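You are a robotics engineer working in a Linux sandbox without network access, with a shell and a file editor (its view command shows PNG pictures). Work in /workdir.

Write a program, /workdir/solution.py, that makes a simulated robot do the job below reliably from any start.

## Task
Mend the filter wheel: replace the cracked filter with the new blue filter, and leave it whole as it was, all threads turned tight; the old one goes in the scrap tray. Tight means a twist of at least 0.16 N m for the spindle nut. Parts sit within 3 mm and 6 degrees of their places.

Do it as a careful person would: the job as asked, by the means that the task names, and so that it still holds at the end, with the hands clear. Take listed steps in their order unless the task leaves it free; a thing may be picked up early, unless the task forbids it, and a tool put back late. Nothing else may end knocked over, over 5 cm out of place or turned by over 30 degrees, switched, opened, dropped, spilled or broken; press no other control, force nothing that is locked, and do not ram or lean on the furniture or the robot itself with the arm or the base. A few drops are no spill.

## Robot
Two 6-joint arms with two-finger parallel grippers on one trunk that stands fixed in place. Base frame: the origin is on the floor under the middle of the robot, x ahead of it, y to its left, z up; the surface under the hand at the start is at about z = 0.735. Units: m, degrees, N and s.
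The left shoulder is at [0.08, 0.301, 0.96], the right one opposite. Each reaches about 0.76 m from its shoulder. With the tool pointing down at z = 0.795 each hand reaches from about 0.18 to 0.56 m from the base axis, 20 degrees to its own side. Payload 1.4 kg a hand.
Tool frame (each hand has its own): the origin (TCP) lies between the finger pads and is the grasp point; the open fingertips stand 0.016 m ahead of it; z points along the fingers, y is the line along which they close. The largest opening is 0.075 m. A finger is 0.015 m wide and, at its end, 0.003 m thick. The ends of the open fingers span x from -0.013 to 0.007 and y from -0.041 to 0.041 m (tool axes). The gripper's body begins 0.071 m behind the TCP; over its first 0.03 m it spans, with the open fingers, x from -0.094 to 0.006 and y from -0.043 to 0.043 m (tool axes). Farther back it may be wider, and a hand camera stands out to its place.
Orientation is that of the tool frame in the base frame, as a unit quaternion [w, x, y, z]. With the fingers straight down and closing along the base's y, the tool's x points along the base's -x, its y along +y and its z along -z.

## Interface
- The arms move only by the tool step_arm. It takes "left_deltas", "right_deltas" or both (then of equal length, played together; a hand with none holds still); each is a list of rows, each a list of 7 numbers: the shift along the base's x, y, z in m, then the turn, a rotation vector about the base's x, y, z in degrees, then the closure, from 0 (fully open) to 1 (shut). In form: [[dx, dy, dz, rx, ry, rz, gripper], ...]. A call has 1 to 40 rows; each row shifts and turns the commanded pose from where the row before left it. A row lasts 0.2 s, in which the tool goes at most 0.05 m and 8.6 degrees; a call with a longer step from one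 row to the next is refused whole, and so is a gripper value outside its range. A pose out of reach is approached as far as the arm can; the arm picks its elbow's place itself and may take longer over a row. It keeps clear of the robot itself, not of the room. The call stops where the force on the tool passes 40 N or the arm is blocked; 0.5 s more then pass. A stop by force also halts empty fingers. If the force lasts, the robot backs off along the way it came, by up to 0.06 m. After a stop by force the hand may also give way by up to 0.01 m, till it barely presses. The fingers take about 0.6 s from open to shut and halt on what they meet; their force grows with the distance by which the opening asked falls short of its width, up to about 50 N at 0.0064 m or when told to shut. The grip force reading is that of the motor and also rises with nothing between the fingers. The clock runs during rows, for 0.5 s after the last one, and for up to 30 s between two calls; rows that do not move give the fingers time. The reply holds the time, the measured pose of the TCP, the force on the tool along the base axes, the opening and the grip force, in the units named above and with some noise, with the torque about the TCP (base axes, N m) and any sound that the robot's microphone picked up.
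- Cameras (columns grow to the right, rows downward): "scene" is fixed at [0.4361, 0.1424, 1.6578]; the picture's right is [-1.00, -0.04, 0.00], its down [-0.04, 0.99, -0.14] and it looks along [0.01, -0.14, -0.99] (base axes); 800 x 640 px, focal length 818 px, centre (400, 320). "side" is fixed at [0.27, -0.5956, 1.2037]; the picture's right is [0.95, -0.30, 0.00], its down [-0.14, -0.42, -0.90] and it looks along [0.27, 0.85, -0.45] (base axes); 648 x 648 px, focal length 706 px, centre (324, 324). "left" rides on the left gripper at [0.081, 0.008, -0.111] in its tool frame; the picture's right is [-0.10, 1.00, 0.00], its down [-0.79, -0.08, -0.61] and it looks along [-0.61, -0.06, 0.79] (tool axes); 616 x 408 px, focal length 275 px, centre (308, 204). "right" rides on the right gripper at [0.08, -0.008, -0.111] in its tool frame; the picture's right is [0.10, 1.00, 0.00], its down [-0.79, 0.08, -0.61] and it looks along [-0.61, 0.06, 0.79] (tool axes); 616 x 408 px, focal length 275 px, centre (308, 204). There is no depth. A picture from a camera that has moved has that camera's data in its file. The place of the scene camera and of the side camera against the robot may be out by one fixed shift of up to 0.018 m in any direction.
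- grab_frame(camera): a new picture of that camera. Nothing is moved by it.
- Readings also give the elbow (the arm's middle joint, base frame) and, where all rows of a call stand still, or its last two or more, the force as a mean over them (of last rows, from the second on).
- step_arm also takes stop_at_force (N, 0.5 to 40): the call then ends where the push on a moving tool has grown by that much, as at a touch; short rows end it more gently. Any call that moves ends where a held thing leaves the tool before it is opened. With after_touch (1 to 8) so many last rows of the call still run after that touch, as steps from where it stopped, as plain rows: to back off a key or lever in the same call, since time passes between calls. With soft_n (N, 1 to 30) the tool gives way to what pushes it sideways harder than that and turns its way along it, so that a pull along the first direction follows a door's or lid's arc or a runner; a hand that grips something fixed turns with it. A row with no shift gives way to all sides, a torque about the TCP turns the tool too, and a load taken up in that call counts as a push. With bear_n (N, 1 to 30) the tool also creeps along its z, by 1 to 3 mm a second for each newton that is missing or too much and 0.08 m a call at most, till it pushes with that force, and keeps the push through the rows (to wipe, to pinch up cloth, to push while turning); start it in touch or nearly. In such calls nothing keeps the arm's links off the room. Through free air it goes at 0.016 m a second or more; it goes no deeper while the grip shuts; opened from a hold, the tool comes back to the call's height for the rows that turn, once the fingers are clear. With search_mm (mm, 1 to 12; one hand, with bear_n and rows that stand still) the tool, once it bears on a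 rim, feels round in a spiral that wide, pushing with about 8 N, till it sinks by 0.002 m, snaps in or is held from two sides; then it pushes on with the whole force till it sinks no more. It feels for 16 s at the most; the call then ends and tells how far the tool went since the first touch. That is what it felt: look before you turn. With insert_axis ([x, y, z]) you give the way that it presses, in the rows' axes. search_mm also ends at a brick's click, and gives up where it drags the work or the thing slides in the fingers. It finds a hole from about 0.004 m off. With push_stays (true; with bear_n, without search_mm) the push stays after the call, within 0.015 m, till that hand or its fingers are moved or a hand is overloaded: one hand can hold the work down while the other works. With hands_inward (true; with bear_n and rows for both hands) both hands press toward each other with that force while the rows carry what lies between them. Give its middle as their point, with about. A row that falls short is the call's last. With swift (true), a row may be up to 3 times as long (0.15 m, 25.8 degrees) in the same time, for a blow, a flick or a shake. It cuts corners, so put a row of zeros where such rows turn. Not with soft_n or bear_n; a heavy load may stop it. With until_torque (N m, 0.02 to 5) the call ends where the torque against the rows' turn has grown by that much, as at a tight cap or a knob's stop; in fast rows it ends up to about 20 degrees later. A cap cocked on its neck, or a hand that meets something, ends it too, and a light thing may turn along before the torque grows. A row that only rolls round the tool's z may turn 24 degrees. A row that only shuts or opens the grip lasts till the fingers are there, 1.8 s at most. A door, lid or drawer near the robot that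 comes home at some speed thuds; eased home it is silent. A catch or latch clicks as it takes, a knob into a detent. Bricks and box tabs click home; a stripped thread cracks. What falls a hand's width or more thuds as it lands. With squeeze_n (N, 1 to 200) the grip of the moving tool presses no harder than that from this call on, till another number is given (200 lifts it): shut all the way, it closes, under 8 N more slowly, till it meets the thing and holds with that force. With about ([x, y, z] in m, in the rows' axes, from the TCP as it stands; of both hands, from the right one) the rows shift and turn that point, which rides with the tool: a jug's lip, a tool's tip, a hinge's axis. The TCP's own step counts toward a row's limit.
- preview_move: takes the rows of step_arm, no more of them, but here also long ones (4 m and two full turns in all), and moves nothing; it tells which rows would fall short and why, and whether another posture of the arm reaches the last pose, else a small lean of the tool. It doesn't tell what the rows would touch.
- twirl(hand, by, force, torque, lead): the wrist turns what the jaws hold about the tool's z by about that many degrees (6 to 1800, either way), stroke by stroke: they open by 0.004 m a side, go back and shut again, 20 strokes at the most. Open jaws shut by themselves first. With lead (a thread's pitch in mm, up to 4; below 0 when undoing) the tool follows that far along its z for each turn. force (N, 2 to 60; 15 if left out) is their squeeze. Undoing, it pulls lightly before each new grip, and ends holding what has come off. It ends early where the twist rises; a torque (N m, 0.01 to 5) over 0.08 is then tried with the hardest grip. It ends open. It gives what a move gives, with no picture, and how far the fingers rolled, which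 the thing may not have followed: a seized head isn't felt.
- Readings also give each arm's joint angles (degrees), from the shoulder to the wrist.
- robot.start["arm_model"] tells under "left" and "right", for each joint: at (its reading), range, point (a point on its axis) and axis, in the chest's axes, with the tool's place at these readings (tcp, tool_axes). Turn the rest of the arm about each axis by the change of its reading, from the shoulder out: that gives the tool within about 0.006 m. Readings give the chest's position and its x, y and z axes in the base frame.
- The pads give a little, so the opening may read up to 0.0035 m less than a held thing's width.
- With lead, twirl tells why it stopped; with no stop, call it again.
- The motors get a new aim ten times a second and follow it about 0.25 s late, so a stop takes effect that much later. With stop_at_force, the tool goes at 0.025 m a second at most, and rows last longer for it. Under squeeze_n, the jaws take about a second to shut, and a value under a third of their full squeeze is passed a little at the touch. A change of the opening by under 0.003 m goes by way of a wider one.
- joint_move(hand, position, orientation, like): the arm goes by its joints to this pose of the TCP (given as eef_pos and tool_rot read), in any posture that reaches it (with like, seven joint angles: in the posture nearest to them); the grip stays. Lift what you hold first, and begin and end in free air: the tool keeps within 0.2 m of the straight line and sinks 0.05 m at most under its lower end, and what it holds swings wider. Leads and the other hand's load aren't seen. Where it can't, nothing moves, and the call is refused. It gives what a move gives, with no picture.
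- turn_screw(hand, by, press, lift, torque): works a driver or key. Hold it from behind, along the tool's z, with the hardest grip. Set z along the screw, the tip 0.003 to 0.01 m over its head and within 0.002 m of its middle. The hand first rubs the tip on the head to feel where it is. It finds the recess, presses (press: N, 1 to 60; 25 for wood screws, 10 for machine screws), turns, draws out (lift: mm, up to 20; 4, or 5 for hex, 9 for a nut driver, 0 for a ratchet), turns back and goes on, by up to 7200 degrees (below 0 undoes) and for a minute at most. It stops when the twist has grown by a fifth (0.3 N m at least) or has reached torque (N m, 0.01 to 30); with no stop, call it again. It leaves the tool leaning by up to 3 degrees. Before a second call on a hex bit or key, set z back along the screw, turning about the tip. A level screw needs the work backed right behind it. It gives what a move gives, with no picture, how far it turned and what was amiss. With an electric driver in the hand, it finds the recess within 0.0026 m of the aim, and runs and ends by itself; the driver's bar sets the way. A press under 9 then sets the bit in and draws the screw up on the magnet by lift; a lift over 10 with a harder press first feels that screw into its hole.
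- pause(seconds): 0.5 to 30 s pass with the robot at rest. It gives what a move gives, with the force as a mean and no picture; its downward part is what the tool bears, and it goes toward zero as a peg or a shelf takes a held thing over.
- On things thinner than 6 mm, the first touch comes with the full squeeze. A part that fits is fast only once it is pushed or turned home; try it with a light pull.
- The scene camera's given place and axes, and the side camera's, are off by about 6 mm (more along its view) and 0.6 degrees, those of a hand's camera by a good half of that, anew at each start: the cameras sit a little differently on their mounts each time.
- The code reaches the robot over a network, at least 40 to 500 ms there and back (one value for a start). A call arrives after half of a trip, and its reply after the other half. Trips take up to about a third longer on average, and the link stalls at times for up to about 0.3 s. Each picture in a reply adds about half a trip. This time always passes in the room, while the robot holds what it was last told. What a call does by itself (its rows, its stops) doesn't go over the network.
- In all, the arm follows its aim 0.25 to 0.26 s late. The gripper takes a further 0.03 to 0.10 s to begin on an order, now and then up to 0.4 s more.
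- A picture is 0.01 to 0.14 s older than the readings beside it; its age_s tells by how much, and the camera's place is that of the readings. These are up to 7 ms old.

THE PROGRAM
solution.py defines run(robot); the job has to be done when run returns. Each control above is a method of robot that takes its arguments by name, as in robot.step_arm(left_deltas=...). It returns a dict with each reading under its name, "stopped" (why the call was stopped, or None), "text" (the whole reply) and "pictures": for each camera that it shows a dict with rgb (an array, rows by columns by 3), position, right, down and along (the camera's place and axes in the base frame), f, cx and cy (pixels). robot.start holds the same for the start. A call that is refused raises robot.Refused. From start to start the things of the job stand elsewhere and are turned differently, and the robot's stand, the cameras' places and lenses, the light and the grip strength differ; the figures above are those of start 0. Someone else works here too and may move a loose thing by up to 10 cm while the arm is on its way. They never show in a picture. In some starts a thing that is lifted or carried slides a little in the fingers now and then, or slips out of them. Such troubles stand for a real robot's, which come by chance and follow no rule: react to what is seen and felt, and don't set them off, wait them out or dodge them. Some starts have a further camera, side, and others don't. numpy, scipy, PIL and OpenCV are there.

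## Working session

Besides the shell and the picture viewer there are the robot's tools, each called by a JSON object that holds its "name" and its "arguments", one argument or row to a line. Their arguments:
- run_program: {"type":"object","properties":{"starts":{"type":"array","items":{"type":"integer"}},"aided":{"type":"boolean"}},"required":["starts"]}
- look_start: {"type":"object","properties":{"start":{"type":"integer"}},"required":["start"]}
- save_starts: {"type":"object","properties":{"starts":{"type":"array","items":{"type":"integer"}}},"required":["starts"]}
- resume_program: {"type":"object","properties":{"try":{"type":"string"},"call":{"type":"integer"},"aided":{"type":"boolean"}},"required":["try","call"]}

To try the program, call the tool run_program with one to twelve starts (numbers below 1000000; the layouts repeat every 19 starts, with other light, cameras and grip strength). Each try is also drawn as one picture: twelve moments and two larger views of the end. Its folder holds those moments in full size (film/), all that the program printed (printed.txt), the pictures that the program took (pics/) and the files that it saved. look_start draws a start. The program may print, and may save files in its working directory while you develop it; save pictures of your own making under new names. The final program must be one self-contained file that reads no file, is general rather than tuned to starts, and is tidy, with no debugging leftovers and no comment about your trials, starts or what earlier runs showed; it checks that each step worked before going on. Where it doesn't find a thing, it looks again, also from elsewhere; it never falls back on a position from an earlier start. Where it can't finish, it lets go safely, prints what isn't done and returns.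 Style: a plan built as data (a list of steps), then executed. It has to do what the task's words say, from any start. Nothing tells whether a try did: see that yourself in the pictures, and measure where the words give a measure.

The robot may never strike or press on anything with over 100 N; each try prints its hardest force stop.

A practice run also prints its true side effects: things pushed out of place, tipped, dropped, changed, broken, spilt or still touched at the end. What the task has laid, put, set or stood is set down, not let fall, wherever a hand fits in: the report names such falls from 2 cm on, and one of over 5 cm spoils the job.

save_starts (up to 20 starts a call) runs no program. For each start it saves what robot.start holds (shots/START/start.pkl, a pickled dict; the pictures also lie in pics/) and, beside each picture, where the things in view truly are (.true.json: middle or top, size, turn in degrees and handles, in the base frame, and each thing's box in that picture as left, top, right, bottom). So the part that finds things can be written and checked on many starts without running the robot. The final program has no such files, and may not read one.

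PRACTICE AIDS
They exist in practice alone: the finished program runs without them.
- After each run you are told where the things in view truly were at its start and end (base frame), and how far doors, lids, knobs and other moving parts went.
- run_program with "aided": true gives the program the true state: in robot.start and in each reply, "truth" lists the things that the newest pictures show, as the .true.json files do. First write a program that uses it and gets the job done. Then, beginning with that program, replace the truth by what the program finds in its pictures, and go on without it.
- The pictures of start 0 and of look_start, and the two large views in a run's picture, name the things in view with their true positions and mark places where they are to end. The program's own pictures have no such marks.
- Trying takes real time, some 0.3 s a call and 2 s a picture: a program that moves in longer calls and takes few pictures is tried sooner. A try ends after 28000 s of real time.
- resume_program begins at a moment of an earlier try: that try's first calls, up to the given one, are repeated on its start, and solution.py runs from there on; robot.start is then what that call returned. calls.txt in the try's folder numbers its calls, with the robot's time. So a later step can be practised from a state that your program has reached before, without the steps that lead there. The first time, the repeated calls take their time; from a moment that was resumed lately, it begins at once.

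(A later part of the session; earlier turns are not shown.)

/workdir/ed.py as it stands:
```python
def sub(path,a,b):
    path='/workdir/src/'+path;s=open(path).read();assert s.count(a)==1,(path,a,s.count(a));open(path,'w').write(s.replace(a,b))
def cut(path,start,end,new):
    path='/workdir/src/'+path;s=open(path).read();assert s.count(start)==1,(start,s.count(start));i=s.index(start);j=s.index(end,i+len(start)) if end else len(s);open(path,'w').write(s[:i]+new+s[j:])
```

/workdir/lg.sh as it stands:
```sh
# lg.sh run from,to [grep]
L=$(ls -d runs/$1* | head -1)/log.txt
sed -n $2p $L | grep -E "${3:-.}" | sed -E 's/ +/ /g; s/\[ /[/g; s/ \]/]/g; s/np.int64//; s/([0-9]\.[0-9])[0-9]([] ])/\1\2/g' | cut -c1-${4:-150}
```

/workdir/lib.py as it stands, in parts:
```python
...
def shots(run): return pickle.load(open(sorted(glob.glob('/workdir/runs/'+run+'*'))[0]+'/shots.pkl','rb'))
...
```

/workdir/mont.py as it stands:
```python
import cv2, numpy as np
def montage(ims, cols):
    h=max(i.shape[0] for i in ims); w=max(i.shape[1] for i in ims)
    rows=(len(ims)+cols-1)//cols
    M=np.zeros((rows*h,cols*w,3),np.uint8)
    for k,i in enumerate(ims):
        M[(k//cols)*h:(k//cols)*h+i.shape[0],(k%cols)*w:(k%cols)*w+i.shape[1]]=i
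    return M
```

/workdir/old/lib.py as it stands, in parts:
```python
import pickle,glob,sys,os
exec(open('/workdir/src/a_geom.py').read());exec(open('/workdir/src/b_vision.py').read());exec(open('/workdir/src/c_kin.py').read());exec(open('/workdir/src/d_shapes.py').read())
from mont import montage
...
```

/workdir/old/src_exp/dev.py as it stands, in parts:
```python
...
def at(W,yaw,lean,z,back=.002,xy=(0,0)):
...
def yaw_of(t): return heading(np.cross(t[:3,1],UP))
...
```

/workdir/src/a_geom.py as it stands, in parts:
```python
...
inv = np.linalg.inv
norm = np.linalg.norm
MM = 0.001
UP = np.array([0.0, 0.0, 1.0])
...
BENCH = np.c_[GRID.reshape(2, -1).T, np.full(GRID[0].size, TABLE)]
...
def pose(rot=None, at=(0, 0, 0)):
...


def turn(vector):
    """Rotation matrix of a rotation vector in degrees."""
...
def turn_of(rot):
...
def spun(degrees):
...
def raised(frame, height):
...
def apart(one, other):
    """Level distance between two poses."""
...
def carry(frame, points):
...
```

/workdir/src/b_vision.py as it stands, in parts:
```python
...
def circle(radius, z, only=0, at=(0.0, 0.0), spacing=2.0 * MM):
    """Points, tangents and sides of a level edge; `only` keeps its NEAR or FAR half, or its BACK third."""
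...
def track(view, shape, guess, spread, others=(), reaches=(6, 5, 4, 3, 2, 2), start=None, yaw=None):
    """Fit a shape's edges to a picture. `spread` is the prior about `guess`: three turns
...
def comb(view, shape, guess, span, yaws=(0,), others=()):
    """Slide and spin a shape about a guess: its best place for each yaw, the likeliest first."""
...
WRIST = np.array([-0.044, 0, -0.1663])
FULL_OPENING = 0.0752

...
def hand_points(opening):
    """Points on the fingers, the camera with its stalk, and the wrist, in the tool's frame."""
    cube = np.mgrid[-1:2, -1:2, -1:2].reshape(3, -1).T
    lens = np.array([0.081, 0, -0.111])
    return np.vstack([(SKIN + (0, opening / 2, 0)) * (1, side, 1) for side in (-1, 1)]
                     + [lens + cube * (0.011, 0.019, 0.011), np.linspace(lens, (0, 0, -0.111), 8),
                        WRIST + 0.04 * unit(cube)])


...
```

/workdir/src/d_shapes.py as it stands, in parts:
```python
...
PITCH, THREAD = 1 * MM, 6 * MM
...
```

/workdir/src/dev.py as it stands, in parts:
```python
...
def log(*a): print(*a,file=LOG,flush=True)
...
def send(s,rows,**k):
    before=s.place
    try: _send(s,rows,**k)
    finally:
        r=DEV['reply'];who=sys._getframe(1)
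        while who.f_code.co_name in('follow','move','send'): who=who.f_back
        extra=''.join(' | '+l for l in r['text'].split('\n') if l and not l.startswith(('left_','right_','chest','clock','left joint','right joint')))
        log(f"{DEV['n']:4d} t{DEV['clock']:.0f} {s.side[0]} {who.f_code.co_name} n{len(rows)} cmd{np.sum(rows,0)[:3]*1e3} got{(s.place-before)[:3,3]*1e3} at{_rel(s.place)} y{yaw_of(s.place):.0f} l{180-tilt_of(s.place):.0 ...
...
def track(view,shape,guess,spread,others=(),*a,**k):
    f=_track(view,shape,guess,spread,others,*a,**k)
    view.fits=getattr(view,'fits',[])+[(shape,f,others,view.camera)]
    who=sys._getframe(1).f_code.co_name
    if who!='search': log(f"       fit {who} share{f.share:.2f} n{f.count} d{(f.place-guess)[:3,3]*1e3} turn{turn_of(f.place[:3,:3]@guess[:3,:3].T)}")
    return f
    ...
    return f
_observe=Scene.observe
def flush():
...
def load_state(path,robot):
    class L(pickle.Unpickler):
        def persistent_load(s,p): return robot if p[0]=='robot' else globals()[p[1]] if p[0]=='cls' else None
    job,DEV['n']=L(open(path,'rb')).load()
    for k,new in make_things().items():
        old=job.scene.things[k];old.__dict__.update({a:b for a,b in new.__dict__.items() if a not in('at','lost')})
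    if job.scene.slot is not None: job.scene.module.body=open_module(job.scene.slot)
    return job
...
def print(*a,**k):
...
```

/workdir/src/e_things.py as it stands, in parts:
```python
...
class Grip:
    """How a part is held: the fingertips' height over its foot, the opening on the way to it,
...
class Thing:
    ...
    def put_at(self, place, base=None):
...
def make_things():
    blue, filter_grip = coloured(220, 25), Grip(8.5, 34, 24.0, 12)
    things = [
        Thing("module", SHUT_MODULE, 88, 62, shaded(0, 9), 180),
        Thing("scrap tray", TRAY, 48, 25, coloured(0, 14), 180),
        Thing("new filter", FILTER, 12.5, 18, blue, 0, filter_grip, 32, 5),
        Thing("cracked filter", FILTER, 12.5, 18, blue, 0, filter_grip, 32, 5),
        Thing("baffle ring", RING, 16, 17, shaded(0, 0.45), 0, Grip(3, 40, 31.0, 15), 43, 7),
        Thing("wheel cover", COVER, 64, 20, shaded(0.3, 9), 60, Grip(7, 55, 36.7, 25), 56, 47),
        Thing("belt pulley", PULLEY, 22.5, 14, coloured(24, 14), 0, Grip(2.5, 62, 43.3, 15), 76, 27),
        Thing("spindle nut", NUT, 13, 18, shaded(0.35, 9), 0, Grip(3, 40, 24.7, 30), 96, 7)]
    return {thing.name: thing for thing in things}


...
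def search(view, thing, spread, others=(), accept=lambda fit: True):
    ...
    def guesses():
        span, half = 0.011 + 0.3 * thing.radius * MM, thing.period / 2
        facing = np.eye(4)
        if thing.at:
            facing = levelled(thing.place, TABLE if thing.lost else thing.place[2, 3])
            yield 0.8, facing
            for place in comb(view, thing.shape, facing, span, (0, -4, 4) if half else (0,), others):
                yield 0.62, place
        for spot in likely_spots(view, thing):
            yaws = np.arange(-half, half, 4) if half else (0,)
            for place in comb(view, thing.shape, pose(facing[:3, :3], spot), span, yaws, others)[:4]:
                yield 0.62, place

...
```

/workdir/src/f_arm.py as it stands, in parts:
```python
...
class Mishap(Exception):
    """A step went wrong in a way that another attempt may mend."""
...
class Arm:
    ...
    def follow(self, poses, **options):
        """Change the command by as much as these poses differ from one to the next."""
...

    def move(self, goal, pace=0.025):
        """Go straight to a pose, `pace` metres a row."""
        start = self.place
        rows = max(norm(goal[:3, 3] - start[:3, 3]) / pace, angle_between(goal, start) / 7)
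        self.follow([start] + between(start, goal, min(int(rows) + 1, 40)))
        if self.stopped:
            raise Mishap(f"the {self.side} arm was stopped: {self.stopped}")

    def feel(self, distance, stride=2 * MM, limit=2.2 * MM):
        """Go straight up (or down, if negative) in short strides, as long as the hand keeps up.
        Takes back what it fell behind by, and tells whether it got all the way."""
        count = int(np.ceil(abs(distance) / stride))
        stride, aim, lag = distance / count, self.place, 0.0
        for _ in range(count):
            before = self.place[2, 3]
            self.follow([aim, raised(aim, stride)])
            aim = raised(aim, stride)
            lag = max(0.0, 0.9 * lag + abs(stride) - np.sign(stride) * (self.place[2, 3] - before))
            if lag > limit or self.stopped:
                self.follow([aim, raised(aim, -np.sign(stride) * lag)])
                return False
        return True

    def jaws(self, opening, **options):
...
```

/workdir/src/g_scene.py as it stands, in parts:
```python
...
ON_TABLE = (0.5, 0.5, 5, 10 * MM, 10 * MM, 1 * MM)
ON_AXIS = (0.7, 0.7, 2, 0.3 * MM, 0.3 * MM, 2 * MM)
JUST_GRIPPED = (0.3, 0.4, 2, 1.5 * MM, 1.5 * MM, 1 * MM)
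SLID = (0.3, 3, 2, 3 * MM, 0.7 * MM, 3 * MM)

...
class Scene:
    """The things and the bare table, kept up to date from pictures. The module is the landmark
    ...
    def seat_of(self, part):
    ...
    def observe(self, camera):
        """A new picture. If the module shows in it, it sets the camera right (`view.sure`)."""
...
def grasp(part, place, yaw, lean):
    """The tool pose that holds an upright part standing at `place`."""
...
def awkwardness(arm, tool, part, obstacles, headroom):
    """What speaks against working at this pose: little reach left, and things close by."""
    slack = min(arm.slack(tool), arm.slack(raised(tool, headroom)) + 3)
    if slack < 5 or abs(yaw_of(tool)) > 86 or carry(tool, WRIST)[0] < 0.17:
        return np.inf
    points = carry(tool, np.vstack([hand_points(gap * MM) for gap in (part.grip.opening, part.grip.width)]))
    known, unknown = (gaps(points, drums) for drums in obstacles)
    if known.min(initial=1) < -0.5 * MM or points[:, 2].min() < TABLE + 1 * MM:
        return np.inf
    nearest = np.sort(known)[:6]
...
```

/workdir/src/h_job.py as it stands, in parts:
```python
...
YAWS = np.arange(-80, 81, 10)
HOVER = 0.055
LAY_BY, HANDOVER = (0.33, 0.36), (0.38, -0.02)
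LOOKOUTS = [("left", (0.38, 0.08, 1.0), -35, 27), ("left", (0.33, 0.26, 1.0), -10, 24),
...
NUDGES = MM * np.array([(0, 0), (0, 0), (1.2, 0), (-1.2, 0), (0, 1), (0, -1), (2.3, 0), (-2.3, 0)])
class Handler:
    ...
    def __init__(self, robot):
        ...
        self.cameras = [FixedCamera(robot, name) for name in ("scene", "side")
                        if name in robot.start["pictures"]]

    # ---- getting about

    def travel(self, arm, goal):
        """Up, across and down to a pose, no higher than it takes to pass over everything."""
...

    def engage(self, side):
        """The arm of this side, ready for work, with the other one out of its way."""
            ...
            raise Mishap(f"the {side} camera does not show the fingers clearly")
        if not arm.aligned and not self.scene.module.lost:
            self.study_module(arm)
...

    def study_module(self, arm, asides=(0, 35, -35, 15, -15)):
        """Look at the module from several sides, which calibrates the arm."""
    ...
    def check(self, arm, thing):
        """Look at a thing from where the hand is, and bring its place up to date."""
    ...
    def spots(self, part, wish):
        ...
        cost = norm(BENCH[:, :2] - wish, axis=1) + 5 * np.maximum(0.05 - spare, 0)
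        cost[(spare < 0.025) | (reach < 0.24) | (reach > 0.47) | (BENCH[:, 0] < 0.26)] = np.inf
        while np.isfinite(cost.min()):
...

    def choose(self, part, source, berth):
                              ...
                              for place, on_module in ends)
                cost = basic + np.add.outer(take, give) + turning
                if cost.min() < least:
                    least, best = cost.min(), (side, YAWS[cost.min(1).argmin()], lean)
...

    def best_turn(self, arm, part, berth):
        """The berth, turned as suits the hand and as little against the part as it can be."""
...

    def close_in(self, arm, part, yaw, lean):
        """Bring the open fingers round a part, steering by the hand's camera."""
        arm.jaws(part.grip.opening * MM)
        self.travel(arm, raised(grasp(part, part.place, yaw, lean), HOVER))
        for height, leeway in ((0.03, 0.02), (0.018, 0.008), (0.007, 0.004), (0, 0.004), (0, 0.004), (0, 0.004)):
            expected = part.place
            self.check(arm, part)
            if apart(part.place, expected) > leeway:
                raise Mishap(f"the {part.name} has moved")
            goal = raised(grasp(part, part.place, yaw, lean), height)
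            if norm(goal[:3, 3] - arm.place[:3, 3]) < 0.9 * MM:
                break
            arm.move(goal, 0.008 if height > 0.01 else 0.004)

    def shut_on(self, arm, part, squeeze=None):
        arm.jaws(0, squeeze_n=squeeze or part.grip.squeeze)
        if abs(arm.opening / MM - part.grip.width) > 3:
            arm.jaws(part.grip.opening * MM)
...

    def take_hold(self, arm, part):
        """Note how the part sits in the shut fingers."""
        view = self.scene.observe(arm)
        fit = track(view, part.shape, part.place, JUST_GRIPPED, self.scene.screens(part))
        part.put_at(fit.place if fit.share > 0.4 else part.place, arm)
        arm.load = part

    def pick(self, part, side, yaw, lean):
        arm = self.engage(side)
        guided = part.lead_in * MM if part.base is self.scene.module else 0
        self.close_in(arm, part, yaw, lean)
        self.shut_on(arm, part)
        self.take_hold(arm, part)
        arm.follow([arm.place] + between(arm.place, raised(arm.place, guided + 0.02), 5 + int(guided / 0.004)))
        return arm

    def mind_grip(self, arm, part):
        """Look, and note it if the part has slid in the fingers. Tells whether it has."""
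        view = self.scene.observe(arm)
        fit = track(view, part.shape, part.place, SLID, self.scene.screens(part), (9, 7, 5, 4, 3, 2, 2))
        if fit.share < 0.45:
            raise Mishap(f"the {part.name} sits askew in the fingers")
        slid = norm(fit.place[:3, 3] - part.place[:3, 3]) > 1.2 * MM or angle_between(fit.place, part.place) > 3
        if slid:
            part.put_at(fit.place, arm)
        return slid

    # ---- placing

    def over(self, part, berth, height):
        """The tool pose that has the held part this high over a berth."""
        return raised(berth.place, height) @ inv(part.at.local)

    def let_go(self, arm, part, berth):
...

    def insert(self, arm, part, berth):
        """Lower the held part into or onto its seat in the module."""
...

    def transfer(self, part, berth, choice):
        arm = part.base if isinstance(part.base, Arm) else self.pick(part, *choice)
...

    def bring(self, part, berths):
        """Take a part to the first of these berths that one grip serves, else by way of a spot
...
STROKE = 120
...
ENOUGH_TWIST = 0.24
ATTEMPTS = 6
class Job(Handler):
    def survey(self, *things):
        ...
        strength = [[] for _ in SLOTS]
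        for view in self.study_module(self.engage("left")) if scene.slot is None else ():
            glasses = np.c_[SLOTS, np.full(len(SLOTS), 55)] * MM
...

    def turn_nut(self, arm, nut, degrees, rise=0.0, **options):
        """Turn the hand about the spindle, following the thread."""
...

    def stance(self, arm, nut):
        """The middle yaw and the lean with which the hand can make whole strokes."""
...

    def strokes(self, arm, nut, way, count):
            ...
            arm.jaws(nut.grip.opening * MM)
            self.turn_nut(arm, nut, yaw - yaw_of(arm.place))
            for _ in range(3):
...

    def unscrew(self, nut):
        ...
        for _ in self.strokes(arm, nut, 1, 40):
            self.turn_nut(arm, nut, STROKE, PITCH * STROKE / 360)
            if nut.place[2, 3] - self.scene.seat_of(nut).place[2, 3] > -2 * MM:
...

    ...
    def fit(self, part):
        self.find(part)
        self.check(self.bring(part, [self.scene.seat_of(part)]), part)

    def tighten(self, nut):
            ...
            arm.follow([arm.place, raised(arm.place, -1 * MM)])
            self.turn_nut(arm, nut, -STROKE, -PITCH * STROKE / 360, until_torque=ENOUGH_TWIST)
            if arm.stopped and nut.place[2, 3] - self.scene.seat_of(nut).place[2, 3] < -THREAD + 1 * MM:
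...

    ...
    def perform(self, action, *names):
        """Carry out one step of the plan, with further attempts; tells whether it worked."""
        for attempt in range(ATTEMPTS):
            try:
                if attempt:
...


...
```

```bash
cd /workdir && python3 - <<'EOF'
from ed import *
H='h_job.py'
cut(H,'    def close_in(','    def shut_on','''    def close_in(self, arm, part, yaw, lean):
        """Bring the open fingers round a part, steering by the hand's camera."""
        arm.jaws(part.grip.opening * MM)
        self.travel(arm, raised(grasp(part, part.place, yaw, lean), HOVER))
        for height, leeway in ((0.03, 0.025), (0.018, 0.008), (0.007, 0.004), (0, 0.004), (0, 0.004), (0, 0.004)):
            expected = part.place
            self.check(arm, part)
            if apart(part.place, expected) > leeway:
                raise Mishap(f"the {part.name} has moved")
            goal = raised(grasp(part, part.place, yaw, lean), height)
            if norm(goal[:3, 3] - arm.place[:3, 3]) < 1.3 * MM:
                return
            arm.move(goal, 0.008 if height > 0.01 else 0.004)
        if norm(goal[:3, 3] - arm.place[:3, 3]) > 3.5 * MM:
            raise Mishap(f"the fingers do not get round the {part.name}")

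''')
cut(H,'    def take_hold(','    def pick(','''    def take_hold(self, arm, part):
        """Note how the part sits in the shut fingers."""
        view = self.scene.observe(arm)
        fit = track(view, part.shape, part.place, JUST_GRIPPED, self.scene.screens(part), yaw=yaw_of(arm.place))
        part.put_at(fit.place if fit.share > 0.4 else part.place, arm)
        arm.load = part

''')
sub(H,'''        self.close_in(arm, part, yaw, lean)
        self.shut_on(arm, part)
        self.take_hold(arm, part)
''','''        self.tried.append((part, side, yaw, lean))
        self.close_in(arm, part, yaw, lean)
        self.shut_on(arm, part)
        self.take_hold(arm, part)
''')
cut(H,'    def mind_grip(','    # ---- placing','''    def mind_grip(self, arm, part):
        """Look, and bring the part's place in the fingers up to date: it may have slid."""
        view, screens, yaw = self.scene.observe(arm), self.scene.screens(part), yaw_of(arm.place)
        fit = track(view, part.shape, part.place, STEADY, screens, (3, 2, 2), yaw=yaw)
        if fit.share < 0.8:
            starts = [arm.place @ pose(turn((0, pitch, 0))) @ part.at.local for pitch in (0, -6, 6, -12, 12)]
            slid = max((track(view, part.shape, part.place, SLID, screens, (4, 3, 2, 2), place, yaw)
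                        for start in starts for place in comb(view, part.shape, start, 8 * MM, others=screens)),
                       key=lambda trial: trial.share, default=fit)
            fit = slid if slid.share > fit.share + 0.1 else fit
        if fit.share < 0.45:
            raise Mishap(f"the {part.name} sits askew in the fingers")
        part.put_at(fit.place, arm)
        return view

''')
cut(H,'    def insert(','    def transfer(','''    def line_up(self, arm, part, berth, nudge):
        """Steer the held part by the hand's camera to just over the mouth of its seat."""
        aside = pose(at=turn(UP * yaw_of(arm.place)) @ (*nudge, 0))
        for height in (0.014, 0.007, 0.003, 0.003, 0.003, 0.003):
            if not self.mind_grip(arm, part).sure:
                raise Mishap("the module is not in sight")
            goal = aside @ self.over(part, berth, part.lead_in * MM + height)
            if apart(goal, arm.place) < 0.5 * MM and arm.place[2, 3] - goal[2, 3] < 2.5 * MM:
                return
            arm.move(goal, 0.005)

    def sink(self, arm, part, berth):
        """Lower the held part from the mouth to its seat; tells whether it got there."""
        def height():
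            return part.place[2, 3] - berth.place[2, 3]

        if arm.feel((part.lead_in - 5) * MM - height()):
            if height() > 0.012:
                arm.move(raised(arm.place, 0.008 - height()), 0.004, stop_at_force=20)
            arm.feel(-0.005 - height())
        for degrees in (2, -4, 2) if part.period else ():
            if 2.2 * MM < height() < 7 * MM:
                arm.follow([arm.place, raised(arm.place, -1.5 * MM)])
                arm.circle(berth.place, degrees, pace=0.7)
                arm.feel(-0.005 - height())
        return height() < 2.2 * MM

    def insert(self, arm, part, berth):
        """Lower the held part into or onto its seat in the module."""
        berth, mouth = self.best_turn(arm, part, berth), part.lead_in * MM
        self.travel(arm, self.over(part, berth, mouth + 0.03))
        for nudge in NUDGES:
            self.line_up(arm, part, berth, nudge)
            if self.sink(arm, part, berth):
                return self.let_go(arm, part, berth)
            arm.move(raised(arm.place, berth.place[2, 3] + mouth + 0.016 - part.place[2, 3]), 0.005)
        raise Mishap(f"the {part.name} does not go onto its seat")

''')
cut(H,'    def turn_nut(','    def stance(','')
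sub(H,"self.turn_nut(arm, nut, yaw - yaw_of(arm.place))","arm.circle(nut.place, yaw - yaw_of(arm.place))")
sub(H,"self.turn_nut(arm, nut, STROKE, PITCH * STROKE / 360)","arm.circle(nut.place, STROKE, PITCH)")
sub(H,"self.turn_nut(arm, nut, -STROKE, -PITCH * STROKE / 360, until_torque=ENOUGH_TWIST)","arm.circle(nut.place, -STROKE, PITCH, until_torque=ENOUGH_TWIST)")
sub(H,'''        self.check(self.bring(part, [self.scene.seat_of(part)]), part)
''','''        seat = self.scene.seat_of(part)
        self.check(self.bring(part, [seat]), part)
        if part.place[2, 3] - seat.place[2, 3] > 2.5 * MM:
            raise Mishap(f"the {part.name} stands proud of its seat")
''')
sub(H,'''        for view in self.study_module(self.engage("left")) if scene.slot is None else ():''','''        for view in self.study_module(self.engage("left", study=False)) if scene.slot is None else ():''')
sub(H,"def engage(self, side):","def engage(self, side, study=True):")
sub(H,"if not arm.aligned and not self.scene.module.lost:","if study and not arm.aligned and not self.scene.module.lost:")
sub(H,'''                        if name in robot.start["pictures"]]
''','''                        if name in robot.start["pictures"]]
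        self.tried = []
''')
sub(H,'''                cost = basic + np.add.outer(take, give) + turning
''','''                take += np.array([self.tried.count((part, side, yaw, lean)) for yaw in YAWS])
                cost = basic + np.add.outer(take, give) + turning
''')
sub(H,'''        for attempt in range(ATTEMPTS):
            try:''','''        self.tried.clear()
        for attempt in range(ATTEMPTS):
            try:''')
sub(H,"(BENCH[:, 0] < 0.26)]","(BENCH[:, 0] < 0.3)]")
sub(H,"LAY_BY, HANDOVER = (0.33, 0.36), (0.38, -0.02)","LAY_BY, HANDOVER = (0.36, 0.36), (0.38, -0.02)")
A='f_arm.py'
sub(A,"def move(self, goal, pace=0.025):","def move(self, goal, pace=0.025, **options):")
sub(A,"min(int(rows) + 1, 40)))","min(int(rows) + 1, 40)), **options)")
sub(A,"    def feel(",'''    def circle(self, axis, degrees, pitch=0.0, pace=7.5, **options):
        """Turn about an upright axis, `pace` degrees a row, following a thread of this pitch."""
        start = self.place
        self.follow([raised(axis @ spun(angle) @ inv(axis) @ start, pitch * angle / 360)
                     for angle in np.linspace(0, degrees, 1 + int(np.ceil(abs(degrees) / pace)))], **options)

    def feel(''')
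G='g_scene.py'
sub(G,"SLID = (","STEADY = (0.2, 0.2, 0.5, 0.4 * MM, 0.4 * MM, 0.3 * MM)\nSLID = (")
sub(G,"ON_AXIS = (0.7, 0.7, 2, 0.3 * MM, 0.3 * MM, 2 * MM)","ON_AXIS = (0.7, 0.7, 2, 0.4 * MM, 0.4 * MM, 2 * MM)")
sub(G,"or carry(tool, WRIST)[0] < 0.17:","or carry(tool, [WRIST, LENS])[:, 0].min() < 0.185:")
sub('b_vision.py',"    lens = np.array([0.081, 0, -0.111])\n","")
sub('b_vision.py',"[lens + cube * (0.011, 0.019, 0.011), np.linspace(lens, (0, 0, -0.111), 8),","[LENS + cube * (0.011, 0.019, 0.011), np.linspace(LENS, LENS * UP, 8),")
sub('b_vision.py',"FULL_OPENING =","LENS = np.array([0.081, 0, -0.111])\nFULL_OPENING =")
E='e_things.py'
sub(E,"Grip(8.5, 34, 24.0, 12)","Grip(8.5, 34, 23.6, 24)")
sub(E,"Grip(3, 40, 31.0, 15)","Grip(3, 40, 30.6, 24)")
sub(E,"Grip(2.5, 62, 43.3, 15)","Grip(2.5, 62, 43.0, 24)")
sub(E,"yield 0.8, facing","yield 0.72, facing")
sub('dev.py',"    if job.scene.slot is not None: job.scene.module.body","    job.tried=[]\n    if job.scene.slot is not None: job.scene.module.body")
sub('dev.py',"in('follow','move','send')","in('follow','move','send','circle')")
sub('dev.py',"    if who!='search': log(","    if who=='<genexpr>' or who=='find_near' or who=='<listcomp>': view.fits.pop()\n    elif who!='search': log(")
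sub('dev.py',"_observe=Scene.observe","""_near=find_near
def find_near(view,shape,place,spread,others):
    f=_near(view,shape,place,spread,others)
    if f: view.fits=view.fits+[(shape,f,others,view.camera)];log(f"       near share{f.share:.2f} n{f.count} d{(f.place-place)[:3,3]*1e3} turn{turn_of(f.place[:3,:3]@place[:3,:3].T)}")
    else: log('       near NONE')
    return f
_observe=Scene.observe""")
EOF
sh build.sh "('019_start0',9)"
```

```text
(no output)
```

{"name": "resume_program", "arguments": {
  "try": "019_start0",
  "call": 688,
  "aided": true
}}

```text
start 0: the program ran to its end; ended at 1630 s after 708 calls; force stops 0; side effects: none; picture: runs/020_start0/film.png
truly, at the start (base frame, m): filter module middle [0.49, 0.202, 0.786], turned -94.0 degrees; blue filter middle [0.583, 0.045, 0.744], turned -150.0 degrees; baffle ring middle [0.445, 0.205, 0.786], turned -94.0 degrees; teal filter middle [0.465, 0.165, 0.776], turned -94.0 degrees; baffle ring middle [0.465, 0.165, 0.786], turned -94.0 degrees; green filter middle [0.51, 0.162, 0.776], turned -94.0 degrees; baffle ring middle [0.51, 0.162, 0.786], turned -94.0 degrees; yellow filter middle [0.535, 0.199, 0.776], turned -94.0 degrees; baffle ring middle [0.535, 0.199, 0.786], turned -94.0 degrees; red filter middle [0.515, 0.239, 0.776], turned -94.0 degrees; baffle ring middle [0.515, 0.239, 0.786], turned -94.0 degrees; purple filter middle [0.47, 0.242, 0.776], turned -94.0 degrees; baffle ring middle [0.47, 0.242, 0.786], turned -94.0 degrees; wheel cover middle [0.49, 0.202, 0.801], turned -94.0 degrees; belt pulley middle [0.49, 0.202, 0.818], turned -94.0 degrees; spindle nut middle [0.49, 0.202, 0.834], turned -94.0 degrees
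truly, at the end (base frame, m): filter module middle [0.49, 0.202, 0.786], turned -94.0 degrees; blue filter middle [0.446, 0.205, 0.781], turned -119.0 degrees; baffle ring middle [0.469, 0.212, 0.782], turned -87.0 degrees; teal filter middle [0.465, 0.164, 0.776], turned -94.0 degrees; baffle ring middle [0.464, 0.164, 0.786], turned -93.0 degrees; green filter middle [0.509, 0.161, 0.776], turned -94.0 degrees; baffle ring middle [0.509, 0.161, 0.786], turned -93.0 degrees; yellow filter middle [0.535, 0.199, 0.776], turned -94.0 degrees; baffle ring middle [0.535, 0.199, 0.786], turned -94.0 degrees; red filter middle [0.515, 0.239, 0.776], turned -94.0 degrees; baffle ring middle [0.514, 0.239, 0.786], turned -94.0 degrees; purple filter middle [0.47, 0.243, 0.776], turned -94.0 degrees; baffle ring middle [0.47, 0.243, 0.786], turned -94.0 degrees; wheel cover middle [0.49, 0.202, 0.806], turned -95.0 degrees; belt pulley middle [0.49, 0.202, 0.823], turned -94.0 degrees; spindle nut middle [0.495, 0.195, 0.841], turned -134.0 degrees
fit wheel cover: the left arm was stopped: stopped in row 7 (left hand): the force on the tool changed by as much as was asked; the commanded pose now lies on the row's line, as far along as the tool got
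fit wheel cover: the left arm was stopped: stopped in row 9 (left hand): the force on the tool changed by as much as was asked; the commanded pose now lies on the row's line, as far along as the tool got
fit wheel cover: the left arm was stopped: stopped in row 8 (left hand): the force on the tool changed by as much as was asked; the commanded pose now lies on the row's line, as far along as the tool got
fit wheel cover: the left arm was stopped: stopped in row 8 (left hand): the force on the tool changed by as much as was asked; the commanded pose now lies on the row's line, as far along as the tool got
fit wheel cover: the left arm was stopped: stopped in row 8 (left hand): the force on the tool changed by as much as was asked; the commanded pose now lies on the row's line, as far along as the tool got
fit belt pulley: the left arm was stopped: stopped in row 4 (left hand): the force on the tool changed by as much as was asked; the commanded pose now lies on the row's line, as far along as the tool got
fit spindle nut: the spindle nut is not where it was
fit spindle nut: the spindle nut is nowhere to be seen
fit spindle nut: the spindle nut is nowhere to be seen
fit spindle nut: the spindle nut is nowhere to be seen
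fit spindle nut: the spindle nut is nowhere to be seen
fit spindle nut: the spindle nut is nowhere to be seen
Not done from fit spindle nut
```

```bash
cd /workdir; python3 - <<'EOF'
from lib import *
for r,idx in (('019',(173,174,190,192,197,198,206)),):
    S=shots(r)
    for i in idx: print(i,[(t['name'],t['centre'],t['tilt']) for t in S[i]['truth'] if 'blue' in t['name'] or t['name']=='baffle ring' and abs(t['centre'][0]-.445)<.012])
EOF
sh lg.sh 019 955,977 | cut -c1-120; sh lg.sh 019 1078,1094 | cut -c1-120; sh lg.sh 020 1,75 | cut -c1-130
```

```text
173 [('blue filter', [0.439, 0.206, 0.786], 8)]
174 [('blue filter', [0.445, 0.205, 0.776], 0)]
190 [('blue filter', [0.445, 0.205, 0.776], 0)]
192 [('blue filter', [0.445, 0.205, 0.776], 0), ('baffle ring', [0.446, 0.205, 0.809], 0)]
197 [('blue filter', [0.445, 0.205, 0.776], 0), ('baffle ring', [0.445, 0.205, 0.795], 0)]
198 [('blue filter', [0.444, 0.205, 0.776], 0), ('baffle ring', [0.445, 0.205, 0.786], 0)]
206 [('blue filter', [0.444, 0.205, 0.776], 0), ('baffle ring', [0.445, 0.205, 0.786], 0)]
 607 t757 l insert n1 cmd[-0.3 0.0 -1.1] got[0.3 -0.1 -0.9] at[-48.6 4.5 66.2] y-10 l16 F[-1.5 0.5 1.3] Mz0.0 w23.9
 608 look#171 left insert
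 module share0.8 n266 tries1 d[-0.2 -0.0 -0.7] turn[-0.0 0.0 0.0]
 belief-truth blue filter [3.9 -1.0 -3.1] tilt8/0.3
 609 t758 l insert n1 cmd[-0.8 0.1 -0.8] got[-0.0 -0.6 -1.] at[-48.5 3.9 65.9] y-10 l16 F[-0.4 0.5 1.5] Mz-0.0 w23.7
 610 look#172 left insert
 module share0.8 n275 tries1 d[-0.4 -1.2 -0.4] turn[-0.0 0.0 -0.1]
 belief-truth blue filter [4.2 -0.5 -3.7] tilt8/0.1
 611 t759 l insert n1 cmd[-1.1 -0.3 -0.2] got[-2.8 -0.0 -1.3] at[-51.0 5. 65.0] y-10 l16 F[2.3 -0.1 -1.1] Mz-0.0 w23.7
 612 look#173 left insert
 module share0.8 n251 tries1 d[0.2 0.1 0.8] turn[-0.0 -0.1 0.]
 belief-truth blue filter [4.1 -0.8 -3.8] tilt8/0.4
 613 t760 l feel n1 cmd[-0.0 0. -1.8] got[0.3 0.3 -0.7] at[-50.8 5.0 63.5] y-10 l16 F[0.7 -0.1 0.7] Mz-0.0 w23.9
 614 t761 l feel n1 cmd[-0.0 0. -1.8] got[0.5 0.6 -1.4] at[-50.3 5.6 62.0] y-10 l16 F[0.4 -0.6 2.] Mz0.0 w23.9
 615 t762 l feel n1 cmd[-0.0 0. -1.8] got[-0.0 -0.2 -1.3] at[-50.4 5.4 60.7] y-10 l16 F[-1.2 1.5 0.4] Mz0.0 w23.9
 616 t763 l feel n1 cmd[-0.0 0. -1.8] got[0.5 -0.2 -1.3] at[-49.9 5.2 59.3] y-10 l16 F[-0.5 -1.2 2.] Mz0.0 w24.0
 617 t764 l feel n1 cmd[-0.0 0. -1.8] got[-0. -0.5 -0.5] at[-49.9 4.7 58.8] y-10 l16 F[-0.1 -0.8 5.4] Mz0.0 w24.1
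 618 t765 l feel n1 cmd[0.0 -0. 3.2] got[0.4 0.1 1.] at[-49.4 4.8 59.8] y-10 l16 F[-0.5 -0.6 0.4] Mz-0.0 w23.9
 619 t766 l jaws n1 cmd[0. 0. 0.] got[-0.9 0.1 -0.5] at[-50.4 4.9 59.3] y-10 l16 F[2.6 -0.6 -1.2] Mz-0.0 w34.3
 620 t768 l let_go n6 cmd[0.1 -0.0 35.2] got[-0.5 0.8 34.0] at[-50.9 5.7 93.4] y-10 l16 F[0.9 0.3 -3.3] Mz0.0 w34.3
 621 look#174 left fit
 module share0.8 n328 tries1 d[-0.2 0.6 -0.1] turn[0.0 0.1 0.]
 fit locate share0.6 n20 d[-0.1 -0.2 -1.7] turn[0.8 -0.4 -0.]
 677 look#197 left insert
 module share0.9 n291 tries1 d[-0.0 0.5 0.1] turn[0.0 -0.0 0.0]
 belief-truth baffle ring [0.1 0.3 0.8] tilt0/0.0
 678 t844 l feel n1 cmd[-0.0 0. -1.8] got[-0.6 0.1 -1.5] at[-46.3 3.5 70.3] y0 l10 F[-0.3 0.6 0.5] Mz0.0 w31.0
 679 t844 l feel n1 cmd[-0.0 0. -1.8] got[-0.1 0.3 -1.1] at[-46.5 3.8 69.2] y0 l10 F[-0.3 -0.7 1.] Mz0.0 w31.0
 680 t845 l feel n1 cmd[-0.0 0. -1.8] got[0.4 -0.1 -0.8] at[-46.0 3.7 68.3] y0 l10 F[0.3 -1. 0.5] Mz0.0 w31.0
 681 t846 l feel n1 cmd[-0.0 0. -1.8] got[-0.3 -0.0 -3.0] at[-46.4 3.7 65.3] y0 l10 F[-6. 1.3 0.7] Mz0.0 w31.0
 682 t847 l feel n1 cmd[-0.0 0. -1.8] got[0.2 0.1 -1.] at[-46.2 3.8 64.3] y0 l10 F[-0.4 -0.5 1.] Mz0.0 w31.0
 683 t848 l feel n1 cmd[-0.0 0. -1.8] got[0.1 -0.6 -2.] at[-46.1 3.2 62.3] y0 l10 F[-1.6 0. 1.3] Mz0.0 w31.0
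 684 t849 l feel n1 cmd[-0.0 0. -1.8] got[0.1 0.5 -0.2] at[-46.0 3.7 62.1] y0 l10 F[-0.5 -0.1 4.2] Mz0.0 w31.0
 685 t850 l feel n1 cmd[0.0 -0. 2.3] got[0.2 -0. 0.5] at[-45.8 3.7 62.6] y0 l10 F[-2.8 0.4 0.1] Mz0.0 w31.0
 686 t851 l jaws n1 cmd[0. 0. 0.] got[-0.1 -0.2 -0.1] at[-45.9 3.5 62.4] y0 l10 F[-0.5 -0.2 0.3] Mz-0.0 w39.9
 687 t853 l let_go n6 cmd[0.1 -0.0 35.0] got[-0.8 0.3 33.3] at[-46.7 3.9 95.8] y0 l10 F[1.8 -1.1 -3.] Mz0.0 w39.9
 688 look#198 left fit
 module share0.9 n339 tries1 d[0.5 -0.1 0.6] turn[0. -0.1 0.0]
 fit locate share0.9 n56 d[-0.0 0.4 0.0] turn[-0.3 -0.0 -0.]
STEP 9 fit wheel cover call 688 real 1070s
STEP 9 fit wheel cover call 688 real 0s
 choose wheel cover [0.2 0.1]->[0.4 0.2]: ('left', (-60), 10) 1.3s
 689 t851 l jaws n1 cmd[0. 0. 0.] got[0.3 -0.3 -0.3] at[-46.6 3.7 95.0] y0 l9 F[-0.2 -0.7 -1.3] Mz0.0 w54.5
 690 t853 l travel n9 cmd[-181.3 -38.6 -14.9] got[-182.0 -38.8 -14.5] at[-228.7 -35.1 80.5] y-60 l10 F[2.5 -1.6 -0.7] Mz0.0 w54.5
 691 look#0 left close_in
 wheel cover share0.9 n381 tries1 d[-2.0 0.7 -0.5] turn[-0.3 0.5 0.]
 692 t855 l close_in n4 cmd[-2.8 0.3 -26.] got[-2.4 0.5 -24.1] at[-231.1 -34.6 56.3] y-60 l10 F[0.9 0.4 1.] Mz0.0 w54.5
 693 look#1 left close_in
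 wheel cover share0.9 n368 tries1 d[-0.4 -0.6 -0.4] turn[-0.4 0.5 -0.1]
 694 t857 l close_in n2 cmd[-0.7 -0.8 -14.2] got[-1.4 -1.2 -15.0] at[-232.6 -35.8 41.3] y-60 l10 F[0. 0.5 2.4] Mz0.0 w54.5
 695 look#2 left close_in
 wheel cover share0.9 n362 tries1 d[-0.0 0.1 0.0] turn[-0.4 0.5 0.0]
 696 t858 l close_in n3 cmd[0.6 0.4 -10.1] got[-0.3 -0.5 -10.2] at[-232.9 -36.4 31.1] y-60 l10 F[0. 0.9 0.8] Mz0.0 w54.5
 697 look#3 left close_in
 wheel cover share0.9 n343 tries1 d[0.2 0.2 -0.1] turn[-0.4 0.4 -0.0]
 698 t860 l close_in n2 cmd[1.2 1.2 -7.] got[1.9 2.1 -7.2] at[-231.0 -34.3 23.8] y-60 l10 F[-1.8 -0.2 2.1] Mz0.0 w54.5
 699 look#4 left close_in
 wheel cover share0.8 n310 tries1 d[0.4 0.4 0.1] turn[-0.5 0.4 0.2]
 700 t861 l jaws n1 cmd[0. 0. 0.] got[-0.0 -0.9 0.3] at[-231.0 -35.2 24.1] y-60 l10 F[0.2 -1.1 -0.3] Mz0.0 w37.5
 701 look#5 left take_hold
 fit take_hold share0.9 n295 d[-0.1 -0.4 0.0] turn[-0.5 0.5 -0.1]
 702 t863 l pick n5 cmd[0.1 -0.0 20.] got[0.6 0.2 19.3] at[-230.4 -34.9 43.4] y-60 l10 F[0.4 -0.9 -3.5] Mz-0.0 w37.4
 703 t865 l travel n4 cmd[0.3 -0.2 60.0] got[-1.5 0.2 60.0] at[-231.9 -34.7 103.5] y-60 l9 F[0.4 1.4 -3.] Mz-0.0 w37.4
 704 t868 l travel n10 cmd[231.5 34.9 53.1] got[233.0 34.1 53.5] at[1.1 -0.6 157.0] y-60 l9 F[-7. 1.4 -3.5] Mz-0.0 w37.4
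 705 look#6 left mind_grip
 near share0.9 n91 d[-1.3 -0.2 -0.4] turn[0.3 0.3 -0.1]
 belief-truth wheel cover [0.0 0.7 0.3] tilt0/0.4
 fit mind_grip share0.9 n299 d[-0.0 0.0 0.0] turn[0.0 0.0 -0.]
 706 t870 l line_up n4 cmd[-1.9 0.2 -16.3] got[-2.3 1.3 -16.3] at[-0.7 1.3 141.1] y-60 l9 F[0.7 -0.5 -1.1] Mz0.0 w37.4
 707 look#7 left mind_grip
 near share0.9 n89 d[0.2 0.8 -0.0] turn[0.6 0.2 0.1]
 belief-truth wheel cover [0.1 0.7 0.8] tilt0/0.1
 fit mind_grip share0.9 n295 d[-0. 0. 0.] turn[0.0 -0. -0.]
 708 t871 l line_up n2 cmd[0.9 -0.7 -6.8] got[0.8 -0.7 -6.4] at[-0.3 0.3 134.4] y-60 l10 F[0. 0.4 0.7] Mz0.0 w37.4
 709 look#8 left mind_grip
 near share0.9 n89 d[-0.2 -0.1 -0.1] turn[0.5 0.2 -0.0]
 belief-truth wheel cover [0.0 0.5 0.3] tilt0/0.1
 fit mind_grip share0.9 n293 d[0. 0. 0.0] turn[0.0 -0.0 0.0]
 710 t872 l line_up n1 cmd[-0.0 -0.5 -4.3] got[0.0 -0.3 -4.8] at[-0.2 0.5 129.5] y-60 l9 F[-4.5 1.4 -2.2] Mz-0.0 w37.4
 711 look#9 left mind_grip
 near share0.9 n90 d[-0.4 0.2 -0.1] turn[0.5 0.1 -0.2]
 belief-truth wheel cover [0.2 0.3 0.2] tilt0/0.1
 fit mind_grip share0.8 n287 d[-0. -0.0 -0.] turn[-0. -0.0 -0.0]
 712 t874 l feel n1 cmd[-0.0 0. -1.8] got[1.2 -0.3 -2.1] at[1.2 0.3 127.0] y-60 l10 F[-0.7 1.4 -0.3] Mz0.0 w37.4
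 713 t874 l feel n1 cmd[-0.0 0. -1.8] got[-0.7 0.1 -1.2] at[0.4 0.4 125.8] y-60 l9 F[1.2 -0.5 -1.4] Mz0.0 w37.4
 714 t875 l feel n1 cmd[-0.0 0. -1.8] got[-0.2 0.4 -2.3] at[0.1 0.8 123.5] y-60 l9 F[0.8 -0.9 -0.2] Mz0.0 w37.4
 715 t876 l feel n1 cmd[-0.0 0. -1.8] got[0.2 -0.6 -1.3] at[0.3 0.2 122.2] y-60 l10 F[-0.4 -0.3 -0.2] Mz-0.0 w37.4
 716 t879 l sink n9 cmd[-0.1 0.0 -34.2] got[0.0 0.1 -33.9] at[0.3 0.3 88.3] y-60 l9 F[-0.5 0.7 -0.2] Mz0.0 w37.4
 717 t880 l feel n1 cmd[-0.0 0. -1.9] got[0.0 -0.1 -2.1] at[0.3 0.2 86.2] y-60 l9 F[-2.1 0.7 0.4] Mz0.0 w37.4
 718 t880 l feel n1 cmd[-0.0 0. -1.9] got[-0.1 0.3 -0.3] at[0.2 0.5 85.9] y-60 l9 F[1.8 -0.1 3.] Mz-0.0 w37.4
 719 t881 l feel n1 cmd[-0.0 0. -1.9] got[-0.2 -0.4 -0.1] at[0.0 0.1 85.7] y-60 l10 F[3.5 -0.7 5.9] Mz0.0 w37.4
 720 t882 l feel n1 cmd[0.0 -0. 3.1] got[0.3 0.3 0.7] at[0.3 0.4 86.4] y-60 l10 F[-5.5 0.6 -1.] Mz0.0 w37.4
 721 t883 l sink n1 cmd[-0.0 0. -1.5] got[0. 0.2 -0.6] at[0.3 0.6 85.8] y-60 l10 F[-4.8 1.5 0.8] Mz0.0 w37.4
 722 t884 l sink n3 cmd[-0.0 0.0 0.0] got[0.0 -0.1 0.3] at[0.3 0.5 86.1] y-58 l9 F[4.9 -1.2 5.1] Mz-0.0 w37.4
 723 t885 l feel n1 cmd[-0.0 0. -1.8] got[-0.3 0.0 -0.7] at[-0.0 0.5 85.4] y-58 l9 F[4.4 -0.2 8.2] Mz-0.0 w37.4
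 724 t886 l feel n1 cmd[-0.0 0. -1.8] got[0.0 0.3 -0.2] at[0.0 0.8 85.1] y-58 l10 F[4.7 -0.2 9.4] Mz-0.0 w37.4
 725 t887 l feel n1 cmd[0.0 -0. 2.6] got[0.1 0.2 0.4] at[0.1 1.0 85.6] y-58 l10 F[4.6 -0.9 3.7] Mz-0.0 w37.4
 726 t888 l sink n1 cmd[-0.0 0. -1.5] got[-0.1 -0.3 -0.4] at[0.0 0.7 85.2] y-58 l10 F[1.3 -0.5 6.5] Mz-0.0 w37.4
 727 t890 l sink n6 cmd[0.1 -0.0 -0.0] got[-0.3 -0.4 -0.1] at[-0.2 0.2 85.0] y-61 l9 F[3.7 -1.1 8.9] Mz0.0 w37.4
 728 t890 l feel n1 cmd[-0.0 0. -1.6] got[-0.3 0.0 -0.3] at[-0.5 0.2 84.7] y-61 l9 F[4.6 -0.8 11.2] Mz0.0 w37.4
 729 t891 l feel n1 cmd[-0.0 0. -1.6] got[-0.1 0.1 -0.2] at[-0.6 0.3 84.4] y-61 l9 F[4.6 -1.9 13.] Mz0.0 w37.4
 730 t892 l feel n1 cmd[0.0 -0. 2.6] got[0.1 -0. 0.4] at[-0.5 0.3 84.8] y-61 l9 F[1.9 -0.1 9.1] Mz0.0 w37.4
 731 t893 l sink n1 cmd[-0.0 0. -1.5] got[0. 0.1 -0.3] at[-0.5 0.5 84.5] y-61 l9 F[1.8 -1.6 11.5] Mz0.0 w37.4
 732 t894 l sink n3 cmd[-0.0 -0.0 0.0] got[0.0 0.5 -0.0] at[-0.5 0.9 84.5] y-60 l9 F[-1.1 0.9 7.3] Mz0.0 w37.4
 733 t895 l feel n1 cmd[-0.0 0. -1.9] got[0.3 -0.1 -0.8] at[-0.2 0.8 83.7] y-60 l9 F[-0.8 0.4 10.7] Mz-0.0 w37.4
 734 t896 l feel n1 cmd[-0.0 0. -1.9] got[-0.2 0.0 -0.5] at[-0.4 0.8 83.2] y-60 l9 F[0.9 -0.8 11.8] Mz0.0 w37.6
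 735 t897 l feel n1 cmd[0.0 -0. 2.3] got[-0. -0.1 0.2] at[-0.4 0.7 83.4] y-60 l9 F[0.5 -0.6 9.6] Mz-0.0 w37.6
 736 t900 l insert n12 cmd[0.2 -0.0 59.5] got[1.1 -0.3 51.0] at[0.7 0.4 134.5] y-60 l9 F[-0.9 0.4 -3.6] Mz0.0 w37.6
 737 look#10 left mind_grip
 near share0.9 n89 d[0.4 0.2 -0.0] turn[0.3 0.1 -0.1]
 belief-truth wheel cover [0.4 -0.0 0.4] tilt3/0.3
 fit mind_grip share0.9 n291 d[-0.3 0.4 0.3] turn[1.8 1.5 -0.0]
 738 t902 l line_up n2 cmd[-0.6 0.2 6.0] got[-1.8 1.3 7.1] at[-1.5 1.5 141.6] y-60 l12 F[9.1 -2.2 -2.2] Mz0.0 w37.6
 739 look#11 left mind_grip
 near share0.9 n91 d[0.1 0.8 -0.1] turn[0.2 0.0 0.0]
```

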